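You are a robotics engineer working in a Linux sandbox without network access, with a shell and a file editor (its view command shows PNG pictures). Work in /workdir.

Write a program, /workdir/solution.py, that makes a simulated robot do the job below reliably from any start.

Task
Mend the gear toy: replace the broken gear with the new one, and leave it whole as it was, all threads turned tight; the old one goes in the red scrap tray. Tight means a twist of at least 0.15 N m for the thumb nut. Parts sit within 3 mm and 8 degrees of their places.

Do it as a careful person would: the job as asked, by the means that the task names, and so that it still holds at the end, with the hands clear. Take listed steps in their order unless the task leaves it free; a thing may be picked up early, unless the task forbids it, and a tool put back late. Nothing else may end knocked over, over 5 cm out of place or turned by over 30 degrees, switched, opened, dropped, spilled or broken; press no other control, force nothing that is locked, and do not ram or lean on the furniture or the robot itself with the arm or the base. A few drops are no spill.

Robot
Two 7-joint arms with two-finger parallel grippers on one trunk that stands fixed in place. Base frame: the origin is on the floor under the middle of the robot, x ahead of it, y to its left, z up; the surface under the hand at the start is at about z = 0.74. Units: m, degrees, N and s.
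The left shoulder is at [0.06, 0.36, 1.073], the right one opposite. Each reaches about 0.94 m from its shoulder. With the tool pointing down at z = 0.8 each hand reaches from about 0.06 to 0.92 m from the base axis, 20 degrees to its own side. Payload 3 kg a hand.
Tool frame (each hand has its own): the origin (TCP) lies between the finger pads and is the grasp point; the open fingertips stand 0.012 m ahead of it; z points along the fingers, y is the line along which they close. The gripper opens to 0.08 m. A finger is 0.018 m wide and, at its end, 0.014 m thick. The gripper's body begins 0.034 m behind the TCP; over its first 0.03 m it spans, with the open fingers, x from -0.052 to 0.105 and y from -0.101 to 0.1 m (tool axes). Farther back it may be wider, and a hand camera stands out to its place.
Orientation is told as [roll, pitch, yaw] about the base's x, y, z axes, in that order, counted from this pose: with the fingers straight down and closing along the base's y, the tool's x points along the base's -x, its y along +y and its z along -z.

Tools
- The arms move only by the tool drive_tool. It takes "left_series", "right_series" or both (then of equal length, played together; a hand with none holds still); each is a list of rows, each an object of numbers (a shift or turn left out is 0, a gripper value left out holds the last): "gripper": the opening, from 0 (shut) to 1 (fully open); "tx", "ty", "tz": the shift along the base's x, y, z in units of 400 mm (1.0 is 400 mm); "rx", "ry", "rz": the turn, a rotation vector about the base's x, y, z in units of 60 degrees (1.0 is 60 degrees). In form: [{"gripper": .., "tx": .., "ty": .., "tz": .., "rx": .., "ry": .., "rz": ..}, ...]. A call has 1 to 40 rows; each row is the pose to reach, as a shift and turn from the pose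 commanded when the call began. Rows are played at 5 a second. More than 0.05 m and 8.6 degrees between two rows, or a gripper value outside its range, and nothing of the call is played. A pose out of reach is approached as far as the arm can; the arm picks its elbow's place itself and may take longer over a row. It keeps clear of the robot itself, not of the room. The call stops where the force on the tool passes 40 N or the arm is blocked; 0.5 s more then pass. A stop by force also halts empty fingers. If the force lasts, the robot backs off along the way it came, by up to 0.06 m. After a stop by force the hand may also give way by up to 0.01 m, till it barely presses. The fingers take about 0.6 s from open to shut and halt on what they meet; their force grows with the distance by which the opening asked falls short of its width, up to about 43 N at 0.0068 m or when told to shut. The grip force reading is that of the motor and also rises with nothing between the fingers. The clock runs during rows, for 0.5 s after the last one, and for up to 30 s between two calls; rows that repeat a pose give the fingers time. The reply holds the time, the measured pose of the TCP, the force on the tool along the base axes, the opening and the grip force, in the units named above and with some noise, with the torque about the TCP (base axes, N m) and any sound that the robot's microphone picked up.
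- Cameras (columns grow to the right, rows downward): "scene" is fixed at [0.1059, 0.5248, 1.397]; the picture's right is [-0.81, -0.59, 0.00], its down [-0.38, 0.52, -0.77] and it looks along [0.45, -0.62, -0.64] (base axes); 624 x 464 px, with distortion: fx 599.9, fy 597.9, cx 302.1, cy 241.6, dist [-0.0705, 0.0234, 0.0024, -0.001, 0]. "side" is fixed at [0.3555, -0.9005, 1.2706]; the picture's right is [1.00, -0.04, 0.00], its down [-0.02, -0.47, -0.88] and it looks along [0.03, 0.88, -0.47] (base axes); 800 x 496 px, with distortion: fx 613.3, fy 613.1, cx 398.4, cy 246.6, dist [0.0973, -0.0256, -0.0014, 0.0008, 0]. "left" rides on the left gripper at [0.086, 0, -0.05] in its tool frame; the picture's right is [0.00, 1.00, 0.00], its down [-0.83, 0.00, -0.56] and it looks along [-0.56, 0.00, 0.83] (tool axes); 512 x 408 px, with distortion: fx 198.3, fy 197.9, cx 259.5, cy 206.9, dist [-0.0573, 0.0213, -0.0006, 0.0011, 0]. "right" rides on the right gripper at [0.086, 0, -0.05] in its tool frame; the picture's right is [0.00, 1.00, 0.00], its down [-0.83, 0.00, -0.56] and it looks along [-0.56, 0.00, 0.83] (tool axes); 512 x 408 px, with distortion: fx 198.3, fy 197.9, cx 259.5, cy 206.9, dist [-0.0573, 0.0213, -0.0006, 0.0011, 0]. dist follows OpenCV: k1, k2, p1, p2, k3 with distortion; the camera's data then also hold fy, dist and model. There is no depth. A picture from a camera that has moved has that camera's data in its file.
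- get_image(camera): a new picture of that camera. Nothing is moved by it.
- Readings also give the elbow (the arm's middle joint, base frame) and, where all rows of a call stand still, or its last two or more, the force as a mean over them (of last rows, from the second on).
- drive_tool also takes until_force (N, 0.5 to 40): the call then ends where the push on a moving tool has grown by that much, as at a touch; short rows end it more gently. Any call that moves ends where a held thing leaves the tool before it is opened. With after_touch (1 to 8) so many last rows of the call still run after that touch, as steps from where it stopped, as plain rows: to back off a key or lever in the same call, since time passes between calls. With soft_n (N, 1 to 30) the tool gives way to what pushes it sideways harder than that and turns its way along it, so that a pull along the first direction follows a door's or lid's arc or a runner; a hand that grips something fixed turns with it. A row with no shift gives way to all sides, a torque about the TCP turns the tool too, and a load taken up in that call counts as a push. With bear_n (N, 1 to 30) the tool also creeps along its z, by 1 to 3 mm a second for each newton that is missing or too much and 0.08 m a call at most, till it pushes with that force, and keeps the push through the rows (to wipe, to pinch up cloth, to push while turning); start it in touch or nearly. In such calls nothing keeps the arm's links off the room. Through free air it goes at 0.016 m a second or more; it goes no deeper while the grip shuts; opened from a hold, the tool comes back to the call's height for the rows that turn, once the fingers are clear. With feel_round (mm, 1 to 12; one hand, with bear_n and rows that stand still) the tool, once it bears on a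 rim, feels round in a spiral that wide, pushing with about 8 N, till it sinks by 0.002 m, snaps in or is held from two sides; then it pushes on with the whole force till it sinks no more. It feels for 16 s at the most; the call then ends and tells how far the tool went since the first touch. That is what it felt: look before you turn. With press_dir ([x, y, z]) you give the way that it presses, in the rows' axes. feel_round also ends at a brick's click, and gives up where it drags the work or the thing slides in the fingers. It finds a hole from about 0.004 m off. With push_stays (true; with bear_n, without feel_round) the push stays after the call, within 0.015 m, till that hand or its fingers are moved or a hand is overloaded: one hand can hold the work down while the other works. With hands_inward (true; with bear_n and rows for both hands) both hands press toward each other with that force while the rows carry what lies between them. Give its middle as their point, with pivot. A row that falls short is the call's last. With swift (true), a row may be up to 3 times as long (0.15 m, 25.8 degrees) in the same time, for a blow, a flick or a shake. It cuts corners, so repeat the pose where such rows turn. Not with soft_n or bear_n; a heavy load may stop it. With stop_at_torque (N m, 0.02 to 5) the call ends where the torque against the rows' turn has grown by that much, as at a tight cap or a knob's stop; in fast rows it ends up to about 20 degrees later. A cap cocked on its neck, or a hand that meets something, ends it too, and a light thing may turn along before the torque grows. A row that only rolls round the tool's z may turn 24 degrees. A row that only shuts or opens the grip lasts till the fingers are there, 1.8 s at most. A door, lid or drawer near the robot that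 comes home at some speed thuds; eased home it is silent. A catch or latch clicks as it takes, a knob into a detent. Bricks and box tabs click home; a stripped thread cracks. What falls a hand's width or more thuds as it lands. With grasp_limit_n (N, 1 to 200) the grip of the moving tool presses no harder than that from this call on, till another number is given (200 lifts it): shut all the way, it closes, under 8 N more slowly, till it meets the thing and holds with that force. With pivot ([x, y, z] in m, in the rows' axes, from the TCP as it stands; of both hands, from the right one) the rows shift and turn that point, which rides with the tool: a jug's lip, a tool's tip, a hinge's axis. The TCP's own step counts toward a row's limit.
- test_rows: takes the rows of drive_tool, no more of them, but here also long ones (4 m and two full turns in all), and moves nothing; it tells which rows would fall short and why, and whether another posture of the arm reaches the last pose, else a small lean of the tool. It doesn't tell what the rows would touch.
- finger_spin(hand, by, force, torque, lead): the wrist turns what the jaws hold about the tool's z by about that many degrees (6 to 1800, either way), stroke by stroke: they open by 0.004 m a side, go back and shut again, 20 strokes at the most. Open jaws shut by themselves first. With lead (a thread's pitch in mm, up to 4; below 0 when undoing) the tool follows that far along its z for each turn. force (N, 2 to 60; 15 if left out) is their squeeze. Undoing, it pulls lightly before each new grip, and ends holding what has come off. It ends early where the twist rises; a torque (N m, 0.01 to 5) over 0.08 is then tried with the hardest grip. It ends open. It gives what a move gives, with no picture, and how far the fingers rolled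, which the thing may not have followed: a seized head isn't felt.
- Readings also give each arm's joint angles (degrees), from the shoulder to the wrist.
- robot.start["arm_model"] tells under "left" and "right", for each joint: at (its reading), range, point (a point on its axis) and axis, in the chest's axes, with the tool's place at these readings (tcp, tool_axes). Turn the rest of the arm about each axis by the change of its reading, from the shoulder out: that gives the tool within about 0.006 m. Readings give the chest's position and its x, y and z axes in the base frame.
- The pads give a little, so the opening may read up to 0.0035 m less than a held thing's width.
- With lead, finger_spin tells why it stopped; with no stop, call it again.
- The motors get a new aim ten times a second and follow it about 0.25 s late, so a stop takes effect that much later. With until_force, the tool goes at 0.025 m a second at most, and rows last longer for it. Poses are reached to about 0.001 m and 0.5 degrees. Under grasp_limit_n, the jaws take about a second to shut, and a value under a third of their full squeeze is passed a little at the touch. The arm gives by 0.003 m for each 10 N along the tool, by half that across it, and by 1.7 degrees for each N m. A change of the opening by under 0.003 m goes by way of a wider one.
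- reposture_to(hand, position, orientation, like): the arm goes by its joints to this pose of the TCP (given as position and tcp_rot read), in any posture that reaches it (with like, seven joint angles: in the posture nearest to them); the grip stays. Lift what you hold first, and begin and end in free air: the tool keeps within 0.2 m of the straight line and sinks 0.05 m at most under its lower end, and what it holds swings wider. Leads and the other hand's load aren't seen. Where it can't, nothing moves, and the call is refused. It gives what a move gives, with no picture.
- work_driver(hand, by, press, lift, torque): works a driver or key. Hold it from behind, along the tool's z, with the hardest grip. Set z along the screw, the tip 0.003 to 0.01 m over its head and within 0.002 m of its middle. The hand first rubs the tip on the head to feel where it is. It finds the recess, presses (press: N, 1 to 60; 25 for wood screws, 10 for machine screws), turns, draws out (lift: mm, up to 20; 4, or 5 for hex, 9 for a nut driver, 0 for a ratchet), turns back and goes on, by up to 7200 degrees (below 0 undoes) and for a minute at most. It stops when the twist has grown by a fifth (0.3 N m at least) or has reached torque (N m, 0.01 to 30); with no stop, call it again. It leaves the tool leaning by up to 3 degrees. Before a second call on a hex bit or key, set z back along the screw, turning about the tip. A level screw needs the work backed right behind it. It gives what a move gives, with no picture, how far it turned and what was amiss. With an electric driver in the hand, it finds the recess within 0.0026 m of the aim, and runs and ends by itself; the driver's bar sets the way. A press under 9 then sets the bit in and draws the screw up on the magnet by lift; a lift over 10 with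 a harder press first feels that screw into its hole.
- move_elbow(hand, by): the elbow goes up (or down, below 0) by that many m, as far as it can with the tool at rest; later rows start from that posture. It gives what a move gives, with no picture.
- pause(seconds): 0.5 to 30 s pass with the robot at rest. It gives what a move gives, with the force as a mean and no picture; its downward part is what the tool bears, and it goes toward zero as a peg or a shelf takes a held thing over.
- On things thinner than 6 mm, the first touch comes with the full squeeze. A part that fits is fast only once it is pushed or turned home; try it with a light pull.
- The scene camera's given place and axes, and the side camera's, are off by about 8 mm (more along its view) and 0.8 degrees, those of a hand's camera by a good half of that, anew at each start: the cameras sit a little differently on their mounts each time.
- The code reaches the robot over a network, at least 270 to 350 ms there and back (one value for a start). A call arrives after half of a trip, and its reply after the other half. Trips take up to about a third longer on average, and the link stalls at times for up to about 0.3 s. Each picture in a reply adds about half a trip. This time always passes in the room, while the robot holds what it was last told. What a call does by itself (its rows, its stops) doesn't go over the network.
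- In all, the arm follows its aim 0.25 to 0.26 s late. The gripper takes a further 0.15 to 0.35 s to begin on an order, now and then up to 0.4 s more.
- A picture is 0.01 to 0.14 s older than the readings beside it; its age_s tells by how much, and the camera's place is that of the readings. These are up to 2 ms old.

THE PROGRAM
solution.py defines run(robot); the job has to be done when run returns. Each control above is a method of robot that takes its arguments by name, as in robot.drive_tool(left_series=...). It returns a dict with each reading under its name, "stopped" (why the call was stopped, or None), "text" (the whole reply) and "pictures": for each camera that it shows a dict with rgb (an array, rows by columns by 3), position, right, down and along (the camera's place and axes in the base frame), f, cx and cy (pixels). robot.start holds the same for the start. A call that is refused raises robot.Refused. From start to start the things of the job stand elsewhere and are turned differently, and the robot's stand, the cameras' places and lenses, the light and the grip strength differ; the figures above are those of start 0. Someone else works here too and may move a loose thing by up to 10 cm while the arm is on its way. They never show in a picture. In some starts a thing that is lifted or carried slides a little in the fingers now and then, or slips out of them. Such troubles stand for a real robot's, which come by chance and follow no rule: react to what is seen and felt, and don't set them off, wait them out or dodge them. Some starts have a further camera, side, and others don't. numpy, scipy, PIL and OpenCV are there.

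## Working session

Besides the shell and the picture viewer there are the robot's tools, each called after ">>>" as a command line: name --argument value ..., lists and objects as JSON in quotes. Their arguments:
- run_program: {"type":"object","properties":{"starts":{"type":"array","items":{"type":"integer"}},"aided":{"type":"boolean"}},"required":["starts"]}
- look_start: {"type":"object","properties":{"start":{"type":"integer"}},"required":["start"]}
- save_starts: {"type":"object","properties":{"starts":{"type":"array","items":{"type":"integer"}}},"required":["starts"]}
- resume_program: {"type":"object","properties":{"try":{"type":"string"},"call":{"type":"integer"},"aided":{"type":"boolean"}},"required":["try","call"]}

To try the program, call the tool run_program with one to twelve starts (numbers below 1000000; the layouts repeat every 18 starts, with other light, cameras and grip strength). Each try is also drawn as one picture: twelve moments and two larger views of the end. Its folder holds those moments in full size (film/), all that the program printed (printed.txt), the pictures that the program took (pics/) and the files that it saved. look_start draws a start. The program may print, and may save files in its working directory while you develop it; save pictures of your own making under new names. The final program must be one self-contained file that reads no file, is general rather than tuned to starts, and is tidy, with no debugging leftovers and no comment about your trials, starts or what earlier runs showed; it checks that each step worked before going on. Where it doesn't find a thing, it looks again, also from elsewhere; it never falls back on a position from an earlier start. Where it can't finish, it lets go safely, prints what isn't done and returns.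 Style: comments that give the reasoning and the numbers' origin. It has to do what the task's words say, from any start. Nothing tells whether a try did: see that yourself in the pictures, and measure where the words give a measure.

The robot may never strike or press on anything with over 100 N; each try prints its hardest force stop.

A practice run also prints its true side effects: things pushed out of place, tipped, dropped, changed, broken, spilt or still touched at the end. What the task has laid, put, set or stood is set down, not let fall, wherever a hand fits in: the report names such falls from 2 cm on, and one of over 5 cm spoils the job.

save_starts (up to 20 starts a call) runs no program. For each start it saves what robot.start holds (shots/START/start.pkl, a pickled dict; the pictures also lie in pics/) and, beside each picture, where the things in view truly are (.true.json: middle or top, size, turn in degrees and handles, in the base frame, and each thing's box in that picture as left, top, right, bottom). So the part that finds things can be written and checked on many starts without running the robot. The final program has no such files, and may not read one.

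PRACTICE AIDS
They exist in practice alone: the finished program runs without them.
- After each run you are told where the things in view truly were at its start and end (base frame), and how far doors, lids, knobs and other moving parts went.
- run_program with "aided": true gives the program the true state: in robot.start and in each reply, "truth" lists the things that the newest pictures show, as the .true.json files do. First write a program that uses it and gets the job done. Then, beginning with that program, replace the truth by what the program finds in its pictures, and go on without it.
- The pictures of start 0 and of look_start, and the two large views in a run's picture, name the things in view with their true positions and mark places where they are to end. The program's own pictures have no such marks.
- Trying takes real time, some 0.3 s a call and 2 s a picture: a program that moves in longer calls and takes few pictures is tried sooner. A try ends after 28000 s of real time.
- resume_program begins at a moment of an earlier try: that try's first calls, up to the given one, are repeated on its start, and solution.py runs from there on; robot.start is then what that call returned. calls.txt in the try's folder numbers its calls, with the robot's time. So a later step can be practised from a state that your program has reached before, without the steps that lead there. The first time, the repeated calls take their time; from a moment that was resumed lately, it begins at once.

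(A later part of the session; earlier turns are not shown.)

```bash
cd /workdir; cat dev/src/p7_job.py dev/harness.py dev/build.py; cat dev/vt.py
```

```text
# ---------------------------------------------------------------------------
# The job. Each step goes on from wherever its part is, so it can be tried again.
# ---------------------------------------------------------------------------

DOWN = [0, 0, -1]
PITCH = 1 * MM  # of the M6 studs
THREAD = 6 * MM  # a nut has six turns to run from the thread's start to the cover
STROKE = 2 * Hand.WRIST_ROOM
NUT_OPENING = 0.033  # wider fingers would catch on the cover's ribs as the wrist turns back


class Job(Bench):
    def steps(self):
        """What there is to do, in the order of the leaflet: first backwards, then forwards."""
        steps = [("find the things", self.survey)]
        steps += [(f"check the {hand.side} camera", self.calibrate, hand)
                  for hand in self.hands[::-1]]
        steps += [(f"pull off the {part.name}", self.pull_off, part)
                  for part in (self.flower, self.crank)]
        steps += [("unscrew a thumb nut", self.unscrew, nut) for nut in self.nuts[::-1]]
        steps += [("lift off the cover", self.uncover),
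                  ("put the broken gear in the tray", self.scrap),
                  ("fit the new gear", self.fit_gear),
                  ("put the cover back", self.fit_cover)]
        steps += [("screw a thumb nut tight", self.screw_on, nut) for nut in self.nuts]
        steps += [(f"push the {part.name} home", self.push_on, part)
                  for part in (self.crank, self.flower)]
        return steps + [("look the toy over", self.look_over)]

    def attempt(self, step, *arguments):
        """Do a step; after a trouble, lift the hands, look for what is missing and try again."""
        missing = None
        for tries_left in range(5, -1, -1):
            try:
                if missing:
                    self.find(missing)
                    missing = None
                return step(*arguments)
            except Trouble as trouble:
                if not tries_left:
                    raise
                print(f"Trying again: {trouble}.")
                missing = trouble.thing if isinstance(trouble, Missing) else missing
                self.clear_hands()

    def let_go(self):
        """Set down what the hands hold and move them clear."""
        self.clear_hands()
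        for part in self.parts:
            if isinstance(part.carrier, Hand):
                self.park(part)
        self.withdraw()

    def withdraw(self):
        for hand in self.hands:
            hand.rise(max(0.98 - hand.pose[2, 3], 0), Hand.STEP)

    # Taking the toy apart

    def pulling(self, part):
        """For pulling off the crank or flower: the puller, and in the toy's frame both tools.

        Their catches hold more than the toy weighs, so the other hand presses on the other
        shaft, 84 mm away. The hands only fit side by side when they lean apart.
        """
        end = np.sign(part.seat[0, 3])
        puller = self.hands[int(end * self.toy.pose[1, 0] < 0)]
        grip = part.seat @ part.grip_pose(0 if part is self.crank else 180 - heading(part.seat), 18)
        # The leaning fingertips bear on the crank's hub, or on the cover astride the bare shaft.
        height = 0.089 if part is self.flower else 0.060
        return puller, grip, tool_pose((-end * 0.042, 0, height), 90 - 90 * end, 32)

    def pull_off(self, part):
        if part.carrier is self.toy:
            puller, _, press = self.pulling(part)
            holder = self.other(puller)
            opening = 0 if part is self.flower else 0.018
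            self.come_to(holder, self.toy, tool_pose((press[0, 3], 0, 0.14), tool_yaw(press)), 0.08)
            press = self.toy.pose @ press
            self.travel(holder, raised(press, 0.04), opening)
            holder.approach(raised(press, 0.005))
            if not holder.push_down(0.009, 3):
                raise Missing(self.toy)
            holder.drive([row()] * 5, bear_n=20, press_dir=DOWN, push_stays=True)

            self.travel(puller, raised(self.toy.pose @ self.pulling(part)[1], HOVER), part.opening,
                        beside=True)
            if not self.measure(puller.look(), part, (2, 2, 0, 0, 0, 30)):
                raise Missing(self.toy)
            part.seat = level(place(part.seat), heading(part.local))
            puller.approach(self.toy.pose @ part.local @ inverse(part.seat) @ self.pulling(part)[1])
            local = self.take(puller, part, 200)
            if puller.rise(0.035, 0.005):
                raise Trouble(f"the {part.name} doesn't come off")
            if puller.width < part.width / 2:
                raise Trouble(f"the fingers slid off the {part.name}")
            part.carrier, part.local = puller, local
            holder.glide(raised(holder.pose @ shift(z=-0.04), 0.04))
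        if isinstance(part.carrier, Hand):
            # The flower mustn't stand where the hands go next.
            tools = self.pulling(self.crank)[1:] if part is self.flower else ()
            self.park(part, [carried(self.toy.pose @ tool, hand_skin(36)) for tool in tools])

    def nut_pose(self, hand, nut, height, wrist):
        """The tool's pose at the top 4.5 mm of a nut that stands this high over its seat."""
        point = carried(self.toy.pose @ nut.seat, (0, 0, nut.grip + height))
        return tool_pose(point, hand.yaw_at(point, wrist))

    def across(self, hand, nut, off):
        """The tool's pose at a nut, closing this many degrees off the toy's width."""
        point = carried(self.toy.pose @ nut.seat, (0, 0, nut.grip))
        poses = [tool_pose(point, heading(self.toy.pose) + off + flip) for flip in (0, 180)]
        return min(poses, key=lambda pose: abs(hand.wrist(pose)))

    def hand_at(self, nut):
        return min(self.hands, key=lambda hand: hand.strain(self.across(hand, nut, 0))
                   + apart(hand.pose, nut.pose))

    def wrench(self, hand, nut, angle, **options):
        """Turn a seated nut with the hardest grip; gives why the turn was stopped, or None.

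        The fingers go 5 mm deeper for it, where they keep clear of the cover's ribs only across
        the toy. They also bear down, with about 12 N, or the toy would turn on the mat.
        """
        start = self.across(hand, nut, -np.sign(angle) * 25)
        hand.follow(hand.route(start, hand.pose[2, 3], 0), NUT_OPENING)
        hand.approach(raised(start, -0.005))
        self.take(hand, nut, 200)
        hand.drive([row((0, 0, -0.0025)), row((0, 0, -0.005))])
        count = int(abs(angle) / 3)
        stopped = hand.drive([row(swing=(0, 0, angle * (k + 1) / count)) for k in range(count)],
                             **options)
        hand.drive([row(opening=NUT_OPENING)])
        hand.glide(tool_pose(place(start), tool_yaw(hand.pose)))
        return stopped

    def wind_back(self, hand, nut, way, height):
        """Open and turn the wrist to where a stroke begins; way is 1 to undo and -1 to do up."""
        start = self.nut_pose(hand, nut, height, -way * hand.sign * Hand.WRIST_ROOM)
        angle = hand.sign * (hand.wrist(start) - hand.wrist(hand.pose))
        count = int(abs(angle) / Hand.ROLL) + 1
        rows = [row(swing=(0, 0, angle * k / count)) for k in range(count + 1)]
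        if hand.drive([dict(rows[0], **row(opening=NUT_OPENING))] + rows[1:]):
            raise Trouble("a finger caught on the toy")
        return start

    def stroke(self, hand, nut, way, climb, **options):
        """Turn a nut as far as the wrist goes, with a light grip that can't drag the toy."""
        shares = [k / 12 for k in range(1, 13)] + [1]
        stopped = hand.drive([row(opening=0)] + [row((0, 0, climb * share),
                                                     (0, 0, way * STROKE * share))
                                                 for share in shares], grasp_limit_n=12, **options)
        if abs(hand.width - nut.width) > 0.003:
            raise Trouble("the thumb nut isn't between the fingers")
        return stopped

    def unscrew(self, nut):
        if nut.carrier is self.toy:
            hand = self.hand_at(nut)
            hover = raised(self.across(hand, nut, -25), HOVER)
            self.come_to(hand, self.toy, inverse(self.toy.pose) @ hover, NUT_OPENING)
            hand.approach(self.across(hand, nut, -25))
            self.wrench(hand, nut, 54)
            height, strokes = 0, 0
            while nut.carrier is self.toy:
                start = self.wind_back(hand, nut, 1, height)
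                if strokes == 0 or apart(hand.pose, start) > 1.2 * MM:
                    hand.approach(start)
                climb = min(PITCH * STROKE / 360, THREAD - height)
                self.stroke(hand, nut, 1, climb)
                height, strokes = height + climb, strokes + 1
                if strokes * STROKE / 360 * PITCH > THREAD + 0.2 * MM:
                    # A light pull tells whether it is off the thread.
                    rest = hand.pose
                    local = inverse(rest) @ raised(self.toy.pose @ nut.seat, THREAD)
                    if not hand.rise(0.012, 0.002, until_force=2):
                        nut.carrier, nut.local = hand, shift(y=-local[1, 3]) @ local
                    elif strokes < 11:
                        hand.glide(rest)
                    else:
                        hand.glide(rest)
                        raise Trouble("the thumb nut doesn't come off")
        if isinstance(nut.carrier, Hand):
            self.park(nut)

    def uncover(self):
        cover = self.cover
        if cover.carrier is self.toy:
            choices = [(hand.strain(cover.pose @ grip) + self.effort(hand, hand.pose, cover.pose @ grip)
                        + self.parking(hand, cover, grip)[0], hand, grip)
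                       for hand in self.hands for grip in map(cover.grip_pose, cover.grip_turns)
                       if np.isfinite(hand.strain(cover.pose @ grip))]
            if not choices:
                raise Trouble("the cover is out of reach")
            _, hand, grip = min(choices, key=lambda choice: choice[0])
            self.draw_out(hand, cover, grip)
        if isinstance(cover.carrier, Hand):
            self.park(cover)

    def draw_out(self, hand, part, grip):
        """Lift a part that sits loosely in the toy straight up off its shafts."""
        self.come_to(hand, self.toy, raised(part.local @ grip, HOVER), part.opening)
        hand.approach(part.pose @ grip)
        self.lift(hand, part, self.take(hand, part), part.entry + 0.006)

    def scrap(self):
        gear = self.old_gear
        places = [level((0, 0, 0.004), angle) for angle in range(0, 360, 30)]
        targets = [self.tray.pose @ pose for pose in places]
        if gear.carrier is self.toy:
            hand, grip = self.best_grip(gear, targets)
            self.draw_out(hand, gear, grip)
        hand = self.pick_up(gear, targets)
        grip = inverse(gear.local)
        _, target = self.best_target(hand, gear, grip, targets, self.obstacles())
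        inside = inverse(self.tray.pose) @ target
        self.come_to(hand, self.tray, raised(inside @ grip, HOVER))
        self.set_down(hand, gear, self.tray.pose @ inside, self.tray)

    # Putting it together

    def bring(self, part, angles=(0,), aside=0):
        """Hold a part over its seat, turned by the easiest of the angles; gives the hand.

        The hand looks at the toy from there, or from this far aside if the part is in the way.
        """
        def targets():
            return [spun(self.toy.pose @ part.seat, angle) for angle in angles]

        hand = self.pick_up(part, targets())
        grip = inverse(part.local)
        cost, target = self.best_target(hand, part, grip, targets(), self.obstacles())
        if np.isinf(cost):
            self.park(part)
            raise Trouble(f"the {part.name} needs another grip")
        part.seat = inverse(self.toy.pose) @ target
        hovers = [shift(y=side * aside) @ raised(part.seat @ grip, part.entry + 0.025)
                  for side in (-1, 1)]
        obstacles = self.obstacles()
        hover = min(hovers, key=lambda pose: self.effort(hand, hand.pose, self.toy.pose @ pose)
                    + self.awkwardness(hand, self.toy.pose @ pose, part.opening, obstacles))
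        return hand, self.come_to(hand, self.toy, hover)

    def gap(self, part):
        """How far a held part is above its seat."""
        return part.pose[2, 3] - (self.toy.pose @ part.seat)[2, 3]

    def lower_on(self, hand, part, force, rest=0):
        """Lower a part on its shafts until it is rest above its seat; feel round if it jams."""
        goal = self.toy.pose @ part.seat @ inverse(part.local)
        hand.glide(raised(goal, part.entry + 0.02))
        hand.approach(raised(goal, part.entry + 0.002))
        hand.push_down(self.gap(part) - rest + 0.004, force)
        for _ in range(2):
            if self.gap(part) < rest + 0.002:
                return
            if part is self.new_gear and self.gap(part) < 0.008:
                # It is on its pin, but tooth stands on tooth.
                hand.drive([row(swing=(0, 0, angle)) for angle in
                            (2, 4, 6, 8, 4, 0, -2, -4, -6, -8, -4, 0)], bear_n=5, press_dir=DOWN)
            else:
                hand.drive([row()] * 5, bear_n=8, feel_round=2.5, press_dir=DOWN)
            hand.push_down(max(self.gap(part) - rest, 0) + 0.004, force)
        if self.gap(part) >= rest + 0.002:
            hand.rise(part.entry + 0.01 - self.gap(part), 0.005)
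            self.park(part)
            raise Trouble(f"the {part.name} didn't go on")

    def leave(self, hand, part):
        """Let go of a seated part, and see where the toy is after that."""
        part.carrier, part.local = self.toy, part.seat
        hand.open(part.opening)
        hand.rise(HOVER)
        view = hand.look()
        self.measure(view, self.toy)
        return view

    def fit_gear(self):
        gear = self.new_gear
        hand, view = self.bring(gear, np.arange(16) * 22.5)
        # Teeth mesh when 16 times its turn and 12 times a neighbour's add up to half a tooth.
        for small in self.small_gears:
            self.measure(view, small, (0.5, 0.5, 0, 0, 0, 10))
        phase = np.angle(sum(np.exp(1j * np.radians(180 - 12 * heading(small.local)))
                             for small in self.small_gears), deg=True) / 16
        gear.seat = spun(gear.seat, wrap(phase - heading(gear.seat), 22.5))
        self.lower_on(hand, gear, 6)
        self.leave(hand, gear)

    def fit_cover(self):
        hand, _ = self.bring(self.cover, aside=0.08)
        self.lower_on(hand, self.cover, 5)
        self.leave(hand, self.cover)

    def screw_on(self, nut):
        if nut.carrier is not self.toy:
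            hand, _ = self.bring(nut, range(0, 360, 30))
            self.lower_on(hand, nut, 3, THREAD)
            nut.carrier, nut.local = self.toy, raised(nut.seat, THREAD)
        else:
            hand = self.hand_at(nut)
            hover = raised(self.across(hand, nut, 0), HOVER)
            self.come_to(hand, self.toy, inverse(self.toy.pose) @ hover, NUT_OPENING)
        height = nut.local[2, 3] - nut.seat[2, 3]
        for strokes in range(12):
            start = self.wind_back(hand, nut, -1, height)
            if strokes == 0 or apart(hand.pose, start) > 1.2 * MM:
                hand.approach(start)
            climb = min(PITCH * STROKE / 360, height)
            # Running free, the nut takes about 0.01 N m.
            stopped = self.stroke(hand, nut, -1, -climb, stop_at_torque=0.07)
            height -= climb
            nut.local = raised(nut.seat, height)
            if stopped and height < 1.5 * MM:
                hand.open(NUT_OPENING)
                # 0.15 N m is asked for; the fingers slip over the lobes from about 0.3.
                for torque in (0.24, 0.2):
                    if "torque" in (self.wrench(hand, nut, -72, stop_at_torque=torque) or ""):
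                        nut.local = nut.seat
                        hand.rise(HOVER)
                        return
        raise Trouble("the thumb nut doesn't get tight")

    def push_on(self, part):
        hand, _ = self.bring(part)
        hand.shut(200)
        # Its catch takes at about 10 N, has 1.3 mm of play, and then holds against a light pull.
        self.lower_on(hand, part, 18)
        fast = hand.rise(0.005, 0.001, until_force=2)
        hand.push_down(0.008, 18)
        if not fast:
            raise Trouble(f"the {part.name} isn't fast")
        self.leave(hand, part)

    def look_over(self):
        self.withdraw()


def run(robot):
    job = Job(robot)
    steps = job.steps()
    for index, (_, *step) in enumerate(steps):
        try:
            job.attempt(*step)
        except Trouble as trouble:
            print(f"Giving up: {trouble}. Not done: {'; '.join(step[0] for step in steps[index:])}.")
            try:
                job.let_go()
            except Trouble as further:
                print(f"The hands may not be clear: {further}.")
            return
    print("The toy is mended, and the broken gear is in the scrap tray.")


# ======================= development harness (not in the final file) =======================
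import pickle, time, os, traceback
_LOG = open('log.txt', 'w'); _REC = []; _N = [0]; _TR = [None]; _JOB = [None]
def log(*a): _LOG.write(' '.join(str(x) for x in a) + '\n'); _LOG.flush()
def _p(T): return '(%.1f %.1f %.1f y%.1f t%.1f)' % (*(place(T) * 1000), heading(T), tilt(T))
_NAMES = {'toy': 'gear toy base', 'scrap tray': 'red scrap tray', 'cover': 'gear cover'}
def _truth(name, near):
    c = [t for t in (_TR[0] or []) if t['name'] == _NAMES.get(name, name) and 'centre' in t]
    if not c: return ''
    t = min(c, key=lambda t: np.linalg.norm(np.array(t['centre'][:2]) - near[:2]))
    return 'TRUE %s y%s t%s z%s' % (t['centre'][:2], t['yaw'], t['tilt'], t['foot_top_z'])
class _Robot:
    def __init__(s, r): s.r = r; s.start = r.start; s.Refused = r.Refused
    def __getattr__(s, name):
        def call(**kw):
            rep = getattr(s.r, name)(**kw); _N[0] += 1
            if name == 'get_image':
                _TR[0] = rep.get('truth'); log('#%d pic%d %s' % (_N[0], len(_REC), kw['camera']))
            elif name == 'drive_tool':
                n = 'left' if 'left_series' in kw else 'right'; rows = kw[n + '_series']
                o = {k: v for k, v in kw.items() if 'series' not in k and k != 'press_dir'}
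                extra = [l[:150] for l in rep['text'].split('\n') if l and not l.startswith(('left_', 'right_', 'chest', 'clock', 'left joints', 'right joints'))]
                log('#%d %.0fs %s x%d' % (_N[0], rep['clock'], n[0], len(rows)), rep[n + '_position'], rep[n + '_tcp_rot'], 'w', rep[n + '_grip_width'], 'F', rep.get(n + '_mean force', rep[n + '_force']), 'Tz', rep[n + '_ft_torque'][2],
                    'j', [round(rep[n + '_joint angles'][k]) for k in (2, 3, 6)], o or '', extra or '')
            return rep
        return call
_look = Hand.look
def _look2(s):
    pic = s.robot.get_image(camera=s.side)['pictures'][s.side]; v = View(pic, s.offset, s.mount, s.width); v.index = len(_REC)
    rec = dict(pic={k: x for k, x in pic.items() if k != 'rgb'}, jpg=cv2.imencode('.png', np.asarray(pic['rgb']))[1], offset=s.offset, mount=s.mount, opening=s.width, side=s.side, truth=_TR[0], call=_N[0],
               belief={(t.name, i): (t.pose, getattr(t.carrier, 'name', getattr(t.carrier, 'side', None))) for i, t in enumerate(_JOB[0].things())})
    _REC.append(1)
    with open('views.pkl', 'ab') as f: pickle.dump(rec, f)
    return v
Hand.look = _look2
_fit = fit; _LAST = [None]
def fit(*a, **k):
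    r = _fit(*a, **k); _LAST[0] = r; return r
def _wrap(cls, name, after):
    f = getattr(cls, name)
    def g(s, *a, **k):
        pre = after(s, a, None, None); r = f(s, *a, **k); after(s, a, r, pre if pre is not None else 0); return r
    setattr(cls, name, g)
def _m(s, a, r, pre):
    t = a[1]
    if pre is None: return t.pose
    d = inverse(pre) @ _LAST[0][0]
    log('   measure', t.name, r, 'share %.2f' % _LAST[0][1], _p(_LAST[0][0]), 'change', _p(d), _truth(t.name, place(t.pose)))
_wrap(Bench, 'measure', _m)
def _h(s, a, r, pre):
    t = s.held_by(a[0])
    if pre is None: return t.local
    log('   hold', t.name, 'share %.2f' % _LAST[0][1], 'in tool', np.round(place(t.local) * 1000, 1), 'was', np.round(place(pre) * 1000, 1), 'turned', np.round(turn_between(pre, t.local), 1), _p(t.pose), _truth(t.name, place(t.pose)))
_wrap(Bench, 'check_hold', _h)
def _r(s, a, r, pre):
    if pre is not None: log('   recognise', a[1].name, r, _p(a[1].pose) + _truth(a[1].name, place(a[1].pose)) if r else '')
_wrap(Bench, 'recognise', _r)
def _c(s, a, r, pre):
    if pre is not None:
        k = inverse(NOMINAL_MOUNT) @ a[0].mount
        log('   mount', np.round(np.r_[place(k) / MM, turn_between(np.eye(4), k)], 2), _p(s.toy.pose), _truth('toy', place(s.toy.pose)))
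_wrap(Bench, 'calibrate', _c)
_print = print
def print(*a): log('!!', *a); _print(*a)
def run(robot):
    R = _Robot(robot); first = 0
    if RESUME:
        first, job, N = pickle.load(open(RESUME, 'rb')); _N[0] = N
        R.start = pickle.load(open(os.path.join(os.path.dirname(RESUME), 'start.pkl'), 'rb'))
    else:
        pickle.dump({k: v for k, v in robot.start.items()}, open('start.pkl', 'wb'))
    fresh = Job(R); _JOB[0] = fresh
    if RESUME: _restore(fresh, job)
    job = fresh; steps = job.steps(); t0 = time.time()
    try:
        for index, (name, *step) in enumerate(steps):
            if index < first: continue
            if index >= STOP: break
            log('==', index, name, 'call', _N[0], 'real %.0f cpu %.0f' % (time.time() - t0, time.process_time()))
            pickle.dump((index, _state(job), _N[0]), open('state%02d.pkl' % index, 'wb'))
            try: job.attempt(*step)
            except Trouble as e:
                print('GAVE UP at', index, name, e); job.let_go(); return
        print('DONE', job.hands[0].readings['clock'], 'real %.0f cpu %.0f' % (time.time() - t0, time.process_time()))
    except Exception:
        print(traceback.format_exc()[-900:])
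def _all(j): return [j.toy, j.tray] + j.parts
def _state(j):
    every = _all(j) + j.hands
    return dict(things=[({k: v for k, v in vars(t).items() if k not in ('carrier', 'shape', 'skin')}, every.index(t.carrier) if t.carrier else None) for t in _all(j)],
                mounts=[h.mount for h in j.hands], readings={k: v for k, v in j.hands[0].readings.items() if k not in ('pictures', 'arm_model')}, table=j.table and vars(j.table))
def _restore(j, st):
    every = _all(j) + j.hands
    for t, (d, c) in zip(_all(j), st['things']):
        t.local = d['local']; t.carrier = None if c is None else every[c]
        if 'seat' in d: t.seat = d['seat']
    for h, m in zip(j.hands, st['mounts']): h.mount = m
    j.hands[0].readings.update(st['readings'])
    if st['table']: j.table = Table.__new__(Table); vars(j.table).update(st['table'])
"""build.py final | build.py dev [STOP] [RESUME state file]"""
import glob,sys
src=''.join(open(f).read() for f in sorted(glob.glob('/workdir/dev/src/p*.py')))
if sys.argv[1]=='dev':
    src+=open('/workdir/dev/harness.py').read()
    src+='STOP = %d\nRESUME = %r\n'%(int(sys.argv[2]) if len(sys.argv)>2 else 99, sys.argv[3] if len(sys.argv)>3 else None)
    if len(sys.argv)>4: src+=open(sys.argv[4]).read()
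open('/workdir/solution.py','w').write(src); compile(src,'s','exec'); print(src.count('\n'),'lines')
# development helpers: load the sources, saved pictures, overlays
import glob,pickle,json,os,time
for _f in sorted(glob.glob('/workdir/dev/src/p[123]*.py')): exec(open(_f).read())
def offset_of(st,n):
    R=np.eye(4); R[:3,:3]=Rotation.from_euler('xyz',st[n+'_tcp_rot'],degrees=True).as_matrix()
    T=shift(*st[n+'_position'])@R@FINGERS_DOWN
    return np.array(st['pictures'][n]['position'])-place(T@NOMINAL_MOUNT)
ST15=pickle.load(open('/workdir/shots/15/start.pkl','rb'))
MOUNT={'left':NOMINAL_MOUNT,'right':NOMINAL_MOUNT}
if os.path.exists('/workdir/dev/mount15.pkl'): MOUNT=pickle.load(open('/workdir/dev/mount15.pkl','rb'))
_L={}
def lv(run,i,opening=0.04):
    if run not in _L: _L[run]=pickle.load(open(f'/workdir/runs/{run:03d}_start15/log.pkl','rb'))
    q=_L[run][i][1]; n=list(q['pictures'])[0]
    v=View(q['pictures'][n],offset_of(ST15,n),MOUNT[n],opening); v.truth=q.get('truth'); v.name=f'{run}/{i}{n[0]}'; return v
def overlay(v,items,box=None,k=4,gain=1.0,pad=14):
    E=[e for sh,T in items for e in v.outline(sh,T)]
    if box is None:
        P=np.vstack([e[2] for e in E]); box=np.r_[np.maximum(P.min(0)-pad,0),P.max(0)+pad].astype(int)
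    im=np.clip(v.rgb[box[1]:box[3],box[0]:box[2],::-1]*gain,0,255).astype(np.uint8)
    if k>50: k=k/max(im.shape[:2])
    im=cv2.resize(im,None,fx=k,fy=k,interpolation=cv2.INTER_CUBIC)
    for c,_,px,n in E:
        for p in (px-box[:2]+0.5)*k-0.5: cv2.circle(im,tuple(np.round(p*8).astype(int)),7,(255,255,0),-1,cv2.LINE_AA,3)
    cv2.putText(im,getattr(v,'name',''),(4,14),0,0.5,(0,255,255),1)
    return im
def montage(ims,cols,out='/workdir/dev/a.png'):
    h=max(i.shape[0] for i in ims); w=max(i.shape[1] for i in ims)
    ims=[np.pad(i,((0,h-i.shape[0]),(0,w-i.shape[1]),(0,0))) for i in ims]
    while len(ims)%cols: ims.append(np.zeros_like(ims[0]))
    cv2.imwrite(out,np.vstack([np.hstack(ims[i:i+cols]) for i in range(0,len(ims),cols)]))
def pp(T): return '%s yaw %.2f tilt %.1f'%(np.round(place(T)*1000,2),heading(T),tilt(T))
def pm(M):
    k=inverse(NOMINAL_MOUNT)@M; return np.round(np.r_[place(k)/MM,turn_between(np.eye(4),k)],2)
from scipy.spatial import cKDTree
def shapefit(build,th,items,mounts=(),iters=(4,3,2,2),verbose=True):
    """th: dict name->(value,sigma). items: [ [views,pose,spread,extra(th)->shape or None] ]; mounts: list of lists of views sharing a free mount"""
    names=list(th); x0=[th[n][0] for n in names]; sg=[th[n][1] for n in names]
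    for it in items: x0+=[0]*6; sg+=list(it[2])
    for m in mounts: x0+=list(pm(m[0].mount)); sg+=[10,10,10,2,2,2]
    x0=np.array(x0,float); sg=np.array(sg,float); x=x0.copy(); free=np.flatnonzero(sg); n=len(names); nm=n+6*len(items)
    def setup(x):
        for k,m in enumerate(mounts):
            for v in m: v.mount=nudged(NOMINAL_MOUNT,x[nm+6*k:nm+6*k+6])
        P=dict(zip(names,x)); return [((it[3] if len(it)>3 else build)(P),nudged(it[1],x[n+6*k:n+6*k+6])) for k,it in enumerate(items)]
    for reach in iters:
        S=setup(x); M=[]
        for k,(it,(sh,T)) in enumerate(zip(items,S)):
            for v in it[0]:
                for c,_,px,nn in v.outline(sh,T):
                    o,cl=v.edge_offsets(c,px,nn,reach); M.append((k,v,c,px+o[:,None]*nn,np.clip((cl-.1)/.25,0,1),px))
        def res(x,only=None):
            S=setup(x); out=[]; cache={}
            for j,(k,v,c,seen,cl,px) in enumerate(M):
                if only is not None and not only(k,v): out.append(base[j]); continue
                if (k,id(v)) not in cache: cache[k,id(v)]=v.outline(*S[k],spacing=0.5)
                E=[e for e in cache[k,id(v)] if e[0]==c]; P=np.vstack([e[2] for e in E]); N=np.vstack([e[3] for e in E])
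                i=cKDTree(P).query(px)[1]; out.append(((P[i]-seen)*N[i]).sum(1))
            return out
        base=res(x); r=np.concatenate(base); w0=np.concatenate([m[4] for m in M]); Jm=[]
        for i in free:
            d=np.zeros(len(x)); h=min(0.2,sg[i]/5); d[i]=h
            only=None if i<n else (lambda k,v:k==(i-n)//6) if i<nm else (lambda k,v:v in mounts[(i-nm)//6])
            Jm.append(np.clip((np.concatenate(res(x+d,only))-r)/h,-6,6))
        Jm=np.array(Jm).T; s=np.zeros(len(free))
        for wd in(.6,.4,.3,.25,.25):
            w=w0/(1+((r+Jm@s)/(wd*reach))**2)**2; A=(Jm.T*w)@Jm+np.diag(sg[free]**-2.); s=-np.linalg.solve(A,(Jm.T*w)@r+(x-x0)[free]/sg[free]**2)
        x[free]+=s
    e=r+Jm@s; sd=np.zeros(len(x)); sd[free]=np.sqrt(np.diag(np.linalg.inv(A))); S=setup(x)
    if verbose:
        print('rms %.3f inl %.2f'%(np.sqrt((w*e*e).sum()/w.sum()),np.mean(w0*(abs(e)<1))),' '.join('%s=%.2f(%.2f)'%(k,x[i],sd[i]) for i,k in enumerate(names)))
        for sh,T in S: print('  ',pp(T))
        for m in mounts: print('  mount',pm(m[0].mount))
    return S
```

>>> run_program --starts '[15,0,1,11]' --aided true

```text
start 15: the program ran to its end; ended at 47 s after 20 calls; force stops 0; side effects: none; picture: runs/034_start15/film.png
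truly, at the start (base frame, m): gear toy base middle [0.38, -0.089, 0.777], turned -90.0 degrees; crank gear middle [0.38, -0.047, 0.788], turned -75.0 degrees; flower gear middle [0.381, -0.131, 0.788], turned -75.0 degrees; new gear middle [0.494, -0.236, 0.759], turned 116.0 degrees; gear cover middle [0.38, -0.089, 0.795], turned -90.0 degrees; thumb nut middle [0.38, -0.005, 0.801], turned -90.0 degrees; thumb nut middle [0.381, -0.173, 0.801], turned -90.0 degrees; crank middle [0.383, -0.058, 0.819], turned -75.0 degrees; flower wheel middle [0.381, -0.133, 0.816], turned -75.0 degrees; broken gear middle [0.383, -0.089, 0.778], turned -90.0 degrees; scrap top [0.474, 0.161, 0.753], turned -90.0 degrees; red scrap tray middle [0.474, 0.161, 0.761], turned -90.0 degrees; gear toy leaflet middle [0.743, 0.01, 0.873], turned -87.0 degrees; repair board middle [0.396, -0.11, 0.744], turned -90.0 degrees; sample pot plant middle [0.874, -0.44, 0.851], turned -90.0 degrees; tennis ball middle [0.634, 0.42, 0.777], turned 101.0 degrees
truly, at the end (base frame, m): gear toy base middle [0.38, -0.089, 0.777], turned -90.0 degrees; crank gear middle [0.38, -0.047, 0.788], turned -75.0 degrees; flower gear middle [0.381, -0.131, 0.788], turned -75.0 degrees; new gear middle [0.494, -0.236, 0.759], turned 116.0 degrees; gear cover middle [0.38, -0.089, 0.795], turned -90.0 degrees; thumb nut middle [0.38, -0.005, 0.801], turned -90.0 degrees; thumb nut middle [0.381, -0.173, 0.801], turned -90.0 degrees; crank middle [0.383, -0.058, 0.819], turned -75.0 degrees; flower wheel middle [0.381, -0.133, 0.816], turned -75.0 degrees; broken gear middle [0.383, -0.089, 0.778], turned -90.0 degrees; scrap top [0.474, 0.161, 0.753], turned -90.0 degrees; repair board middle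 [0.396, -0.11, 0.744], turned -90.0 degrees; red scrap tray middle [0.474, 0.161, 0.761], turned -90.0 degrees; gear toy leaflet middle [0.743, 0.01, 0.873], turned -87.0 degrees; sample pot plant middle [0.874, -0.44, 0.851], turned -90.0 degrees
DONE 46.5 real 42 cpu 7

start 0: the program ran to its end; ended at 65 s after 27 calls; force stops 0; side effects: none; picture: runs/034_start0/film.png
truly, at the start (base frame, m): gear toy base middle [0.394, -0.068, 0.777], turned -114.0 degrees; crank gear middle [0.411, -0.029, 0.788], turned -99.0 degrees; flower gear middle [0.377, -0.106, 0.788], turned -99.0 degrees; new gear middle [0.584, -0.402, 0.758], turned -8.0 degrees; gear cover middle [0.394, -0.068, 0.795], turned -114.0 degrees; thumb nut middle [0.428, 0.009, 0.801], turned -114.0 degrees; thumb nut middle [0.359, -0.144, 0.801], turned -114.0 degrees; crank middle [0.409, -0.04, 0.819], turned -99.0 degrees; flower wheel middle [0.376, -0.108, 0.816], turned -99.0 degrees; broken gear middle [0.397, -0.069, 0.778], turned -114.0 degrees; scrap top [0.489, 0.126, 0.753], turned -89.0 degrees; gear toy leaflet middle [0.744, 0.001, 0.873], turned -79.0 degrees; red scrap tray middle [0.489, 0.126, 0.761], turned -89.0 degrees; tennis ball middle [0.577, 0.412, 0.777], turned 65.0 degrees; white odds dish middle [0.577, 0.412, 0.751], turned -114.0 degrees; sample pot plant middle [0.874, -0.44, 0.851], turned -90.0 degrees
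truly, at the end (base frame, m): gear toy base middle [0.394, -0.068, 0.777], turned -114.0 degrees; crank gear middle [0.411, -0.029, 0.788], turned -99.0 degrees; flower gear middle [0.377, -0.106, 0.788], turned -99.0 degrees; new gear middle [0.584, -0.402, 0.758], turned -8.0 degrees; gear cover middle [0.394, -0.068, 0.795], turned -114.0 degrees; thumb nut middle [0.428, 0.009, 0.801], turned -114.0 degrees; thumb nut middle [0.359, -0.144, 0.801], turned -114.0 degrees; crank middle [0.409, -0.04, 0.819], turned -99.0 degrees; flower wheel middle [0.376, -0.108, 0.816], turned -99.0 degrees; broken gear middle [0.397, -0.069, 0.778], turned -114.0 degrees; scrap top [0.489, 0.126, 0.753], turned -89.0 degrees; repair board middle [0.415, -0.145, 0.744], turned -89.0 degrees; red scrap tray middle [0.489, 0.126, 0.761], turned -89.0 degrees; gear toy leaflet middle [0.744, 0.001, 0.873], turned -79.0 degrees; sample pot plant middle [0.874, -0.44, 0.851], turned -90.0 degrees
DONE 64.3 real 52 cpu 9

start 1: the program ran to its end; ended at 47 s after 20 calls; force stops 0; side effects: none; picture: runs/034_start1/film.png
truly, at the start (base frame, m): gear toy base middle [0.578, -0.124, 0.777], turned -123.0 degrees; crank gear middle [0.601, -0.089, 0.788], turned -108.0 degrees; flower gear middle [0.556, -0.159, 0.788], turned -108.0 degrees; new gear middle [0.673, -0.373, 0.759], turned -139.0 degrees; gear cover middle [0.578, -0.124, 0.795], turned -123.0 degrees; thumb nut middle [0.624, -0.053, 0.801], turned -123.0 degrees; thumb nut middle [0.533, -0.194, 0.801], turned -123.0 degrees; crank middle [0.598, -0.099, 0.819], turned -108.0 degrees; flower wheel middle [0.555, -0.161, 0.816], turned -108.0 degrees; broken gear middle [0.581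, -0.125, 0.778], turned -123.0 degrees; scrap top [0.695, 0.162, 0.753], turned -89.0 degrees; red scrap tray middle [0.695, 0.162, 0.761], turned -89.0 degrees; repair board middle [0.618, -0.109, 0.744], turned -89.0 degrees
truly, at the end (base frame, m): gear toy base middle [0.578, -0.124, 0.777], turned -123.0 degrees; crank gear middle [0.601, -0.089, 0.788], turned -108.0 degrees; flower gear middle [0.556, -0.159, 0.788], turned -108.0 degrees; new gear middle [0.673, -0.373, 0.759], turned -139.0 degrees; gear cover middle [0.578, -0.124, 0.795], turned -123.0 degrees; thumb nut middle [0.624, -0.053, 0.801], turned -123.0 degrees; thumb nut middle [0.533, -0.194, 0.801], turned -123.0 degrees; crank middle [0.598, -0.099, 0.819], turned -108.0 degrees; flower wheel middle [0.555, -0.161, 0.816], turned -108.0 degrees; broken gear middle [0.581, -0.125, 0.778], turned -123.0 degrees; scrap top [0.695, 0.162, 0.753], turned -89.0 degrees; repair board middle [0.618, -0.109, 0.744], turned -89.0 degrees; gear toy leaflet middle [0.928, -0.128, 0.873], turned -86.0 degrees; red scrap tray middle [0.695, 0.162, 0.761], turned -89.0 degrees
DONE 46.8 real 41 cpu 6

start 11: the program ran to its end; ended at 198 s after 79 calls; force stops 0; side effects: none; picture: runs/034_start11/film.png
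truly, at the start (base frame, m): gear toy base middle [0.369, -0.26, 0.777], turned -83.0 degrees; crank gear middle [0.364, -0.218, 0.788], turned -68.0 degrees; flower gear middle [0.374, -0.302, 0.788], turned -68.0 degrees; new gear middle [0.409, -0.061, 0.759], turned 70.0 degrees; gear cover middle [0.369, -0.26, 0.795], turned -83.0 degrees; thumb nut middle [0.359, -0.177, 0.801], turned -83.0 degrees; thumb nut middle [0.379, -0.343, 0.801], turned -83.0 degrees; crank middle [0.368, -0.228, 0.819], turned -68.0 degrees; flower wheel middle [0.375, -0.303, 0.816], turned -68.0 degrees; broken gear middle [0.372, -0.26, 0.778], turned -83.0 degrees; scrap top [0.523, -0.075, 0.753], turned -113.0 degrees; gear toy leaflet middle [0.749, -0.126, 0.873], turned -90.0 degrees; red scrap tray middle [0.523, -0.075, 0.761], turned -113.0 degrees; repair board middle [0.415, -0.135, 0.744], turned -92.0 degrees
truly, at the end (base frame, m): gear toy base middle [0.369, -0.26, 0.777], turned -83.0 degrees; crank gear middle [0.364, -0.218, 0.788], turned -68.0 degrees; flower gear middle [0.374, -0.302, 0.788], turned -68.0 degrees; new gear middle [0.409, -0.061, 0.759], turned 70.0 degrees; gear cover middle [0.369, -0.26, 0.795], turned -83.0 degrees; thumb nut middle [0.359, -0.177, 0.801], turned -83.0 degrees; thumb nut middle [0.379, -0.343, 0.801], turned -83.0 degrees; crank middle [0.368, -0.228, 0.819], turned -68.0 degrees; flower wheel middle [0.375, -0.303, 0.816], turned -68.0 degrees; broken gear middle [0.372, -0.26, 0.778], turned -83.0 degrees; scrap top [0.523, -0.075, 0.753], turned -113.0 degrees; tennis ball middle [0.462, 0.369, 0.777], turned 94.0 degrees; repair board middle [0.415, -0.135, 0.744], turned -92.0 degrees; white odds dish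 middle [0.462, 0.369, 0.751], turned -85.0 degrees; red scrap tray middle [0.523, -0.075, 0.761], turned -113.0 degrees; gear toy leaflet middle [0.749, -0.126, 0.873], turned -90.0 degrees
Trying again: the new gear is nowhere to be seen.
Trying again: the new gear is nowhere to be seen.
Trying again: the new gear is nowhere to be seen.
Trying again: the new gear is nowhere to be seen.
Trying again: the new gear is nowhere to be seen.
GAVE UP at 0 find the things the new gear is nowhere to be seen
```

```bash
cd /workdir; for s in 15 0 1 11; do echo "--- $s"; grep -v '^#' runs/034_start$s/log.txt | head -14 | cut -c1-200; done; sed -n 1,30p runs/034_start15/log.txt | cut -c1-200; ls -la --time-style=full-iso runs/034_start*/log.txt runs/034_start*/start.pkl
```

```text
--- 15
== 0 find the things call 0 real 0 cpu 1
   recognise toy True (381.6 -92.4 749.0 y-89.7 t0.0)TRUE [0.38, -0.089] y-90.0 t0 z[0.749, 0.805]
   recognise scrap tray True (478.9 158.6 749.0 y90.0 t0.0)TRUE [0.474, 0.161] y-90.0 t0 z[0.749, 0.773]
   recognise new gear True (493.8 -241.1 749.0 y-2.4 t0.0)TRUE [0.494, -0.236] y116.0 t0 z[0.749, 0.769]
== 1 check the right camera call 4 real 14 cpu 5
   mount [-1.39  1.4  -3.93 -0.68  0.86 -0.88] (380.4 -89.4 749.0 y-88.7 t0.0) TRUE [0.38, -0.089] y-90.0 t0 z[0.749, 0.805]
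== 2 check the left camera call 12 real 27 cpu 6
   mount [-1.5  -4.36  1.61 -0.46  0.52 -0.79] (380.5 -89.4 749.0 y-89.0 t0.0) TRUE [0.38, -0.089] y-90.0 t0 z[0.749, 0.805]
!! DONE 46.5 real 42 cpu 7
--- 0
== 0 find the things call 0 real 0 cpu 1
   recognise toy True (387.9 -74.3 749.0 y-114.5 t0.0)TRUE [0.394, -0.068] y-114.0 t0 z[0.749, 0.805]
   recognise scrap tray True (484.7 121.6 749.0 y90.9 t0.0)TRUE [0.489, 0.126] y-89.0 t0 z[0.749, 0.773]
   recognise new gear False 
   recognise new gear False 
   recognise new gear True (580.3 -395.8 749.0 y-2.6 t0.0)TRUE [0.584, -0.402] y-8.0 t20 z[0.739, 0.778]
== 1 check the right camera call 12 real 28 cpu 7
   mount [-4.81 -1.56 -3.73 -0.46 -0.2  -0.69] (393.6 -67.6 749.0 y-114.0 t0.0) TRUE [0.394, -0.068] y-114.0 t0 z[0.749, 0.805]
== 2 check the left camera call 19 real 39 cpu 8
   mount [ 3.41  1.57 -2.38 -0.58  0.23 -1.34] (393.7 -67.2 749.0 y-113.3 t0.0) TRUE [0.394, -0.068] y-114.0 t0 z[0.749, 0.805]
!! DONE 64.3 real 52 cpu 9
--- 1
== 0 find the things call 0 real 0 cpu 1
   recognise toy True (577.4 -116.5 749.0 y-122.8 t0.0)TRUE [0.578, -0.124] y-123.0 t0 z[0.749, 0.805]
   recognise scrap tray True (700.4 161.3 749.0 y90.8 t0.0)TRUE [0.695, 0.162] y-89.0 t0 z[0.749, 0.773]
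   recognise new gear True (670.2 -369.8 749.0 y8.5 t0.0)TRUE [0.673, -0.373] y-139.0 t0 z[0.749, 0.769]
== 1 check the right camera call 4 real 12 cpu 5
   mount [-3.14  1.59 -3.95 -0.5   0.26 -0.9 ] (578.6 -124.3 749.0 y-121.8 t0.0) TRUE [0.578, -0.124] y-123.0 t0 z[0.749, 0.805]
== 2 check the left camera call 12 real 27 cpu 6
   mount [ 1.16 -1.69 -4.77  0.37  0.19 -0.37] (578.0 -123.6 749.0 y-122.3 t0.0) TRUE [0.578, -0.124] y-123.0 t0 z[0.749, 0.805]
!! DONE 46.8 real 41 cpu 6
--- 11
== 0 find the things call 0 real 0 cpu 1
   recognise toy True (370.1 -255.3 749.0 y-82.8 t0.0)TRUE [0.369, -0.26] y-83.0 t0 z[0.749, 0.805]
   recognise scrap tray True (526.5 -77.4 749.0 y67.5 t0.0)TRUE [0.523, -0.075] y-113.0 t0 z[0.749, 0.773]
   recognise new gear False 
   recognise new gear False 
   recognise new gear False 
!! Trying again: the new gear is nowhere to be seen.
   recognise toy True (371.9 -267.4 749.0 y-82.1 t0.0)TRUE [0.369, -0.26] y-83.0 t0 z[0.749, 0.805]
   recognise scrap tray True (526.8 -75.1 749.0 y67.0 t0.0)TRUE [0.523, -0.075] y-113.0 t0 z[0.749, 0.773]
   recognise new gear False 
   recognise new gear False 
   recognise new gear False 
!! Trying again: the new gear is nowhere to be seen.
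   recognise toy True (372.0 -268.0 749.0 y-81.9 t0.0)TRUE [0.369, -0.26] y-83.0 t0 z[0.749, 0.805]
== 0 find the things call 0 real 0 cpu 1
#1 3s l x11 [0.4195, 0.16, 1.0191] [-0.3, 15.0, -0.1] w 0.0801 F [-0.4, 0.3, 0.2] Tz -0.02 j [5, 138, 22]  
#2 pic0 left
#3 7s r x11 [0.4192, -0.3201, 1.0201] [0.0, 14.9, 0.1] w 0.0799 F [-1.0, 0.6, 1.0] Tz 0.02 j [6, 146, 3]  
#4 pic1 right
   recognise toy True (381.6 -92.4 749.0 y-89.7 t0.0)TRUE [0.38, -0.089] y-90.0 t0 z[0.749, 0.805]
   recognise scrap tray True (478.9 158.6 749.0 y90.0 t0.0)TRUE [0.474, 0.161] y-90.0 t0 z[0.749, 0.773]
   recognise new gear True (493.8 -241.1 749.0 y-2.4 t0.0)TRUE [0.494, -0.236] y116.0 t0 z[0.749, 0.769]
== 1 check the right camera call 4 real 14 cpu 5
#5 14s l x9 [0.4787, 0.3239, 1.0196] [0.2, 0.2, 24.0] w 0.0801 F [-0.2, 0.4, 0.2] Tz -0.03 j [-3, 146, 30]  
#6 19s r x18 [0.382, -0.0925, 0.9387] [-0.1, 0.2, 84.6] w 0.0799 F [0.6, -0.3, 0.1] Tz 0.01 j [14, 151, -47]  
#7 pic2 right
#8 22s r x10 [0.3819, -0.0502, 0.9009] [0.1, -0.2, -156.2] w 0.0799 F [0.2, 0.0, 1.0] Tz -0.05 j [7, 147, -160]  
#9 pic3 right
#10 25s r x9 [0.3834, -0.0941, 0.8995] [0.1, -0.1, 61.1] w 0.0799 F [0.4, 0.5, -0.3] Tz 0.02 j [12, 153, -23]  
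#11 28s r x8 [0.3812, -0.1348, 0.8872] [0.0, 0.2, -34.7] w 0.0799 F [-1.0, -0.2, 0.4] Tz 0.01 j [14, 158, 67]  
#12 pic4 right
   mount [-1.39  1.4  -3.93 -0.68  0.86 -0.88] (380.4 -89.4 749.0 y-88.7 t0.0) TRUE [0.38, -0.089] y-90.0 t0 z[0.749, 0.805]
== 2 check the left camera call 12 real 27 cpu 6
#13 33s r x15 [0.4571, -0.5017, 0.9306] [0.0, -0.2, -89.9] w 0.0799 F [0.4, -0.1, 0.5] Tz -0.04 j [-10, 151, 72]  
#14 38s l x23 [0.3816, -0.0892, 0.9391] [-0.1, -0.4, -99.4] w 0.0801 F [0.1, -0.4, 0.2] Tz 0.01 j [19, 126, -42]  
#15 pic5 left
#16 41s l x10 [0.3777, -0.051, 0.8999] [0.1, 0.4, 148.4] w 0.0801 F [-0.5, -0.3, 0.5] Tz 0.01 j [24, 134, -154]  
#17 pic6 left
#18 44s l x7 [0.3816, -0.089, 0.9] [0.3, 0.3, -76.1] w 0.0801 F [0.1, -0.3, -0.3] Tz 0.01 j [8, 126, -19]  
#19 46s l x8 [0.3816, -0.128, 0.8869] [0.2, -0.1, 12.9] w 0.0801 F [0.5, 0.3, -0.8] Tz 0.02 j [-4, 120, 68]  
#20 pic7 left
   mount [-1.5  -4.36  1.61 -0.46  0.52 -0.79] (380.5 -89.4 749.0 y-89.0 t0.0) TRUE [0.38, -0.089] y-90.0 t0 z[0.749, 0.805]
!! DONE 46.5 real 42 cpu 7
-rw-r--r-- 1 agent agent    2643 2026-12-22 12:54:19.137558768 +0000 runs/034_start0/log.txt
-rw-r--r-- 1 agent agent 3319841 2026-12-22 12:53:26.609561127 +0000 runs/034_start0/start.pkl
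-rw-r--r-- 1 agent agent    2187 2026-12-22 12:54:08.673559238 +0000 runs/034_start1/log.txt
-rw-r--r-- 1 agent agent 3319447 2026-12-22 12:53:27.673561079 +0000 runs/034_start1/start.pkl
-rw-r--r-- 1 agent agent    7472 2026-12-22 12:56:00.009554238 +0000 runs/034_start11/log.txt
-rw-r--r-- 1 agent agent 3319585 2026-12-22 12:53:27.941561067 +0000 runs/034_start11/start.pkl
-rw-r--r-- 1 agent agent    2172 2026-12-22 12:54:10.461559158 +0000 runs/034_start15/log.txt
-rw-r--r-- 1 agent agent 3319842 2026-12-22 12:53:28.029561063 +0000 runs/034_start15/start.pkl
```

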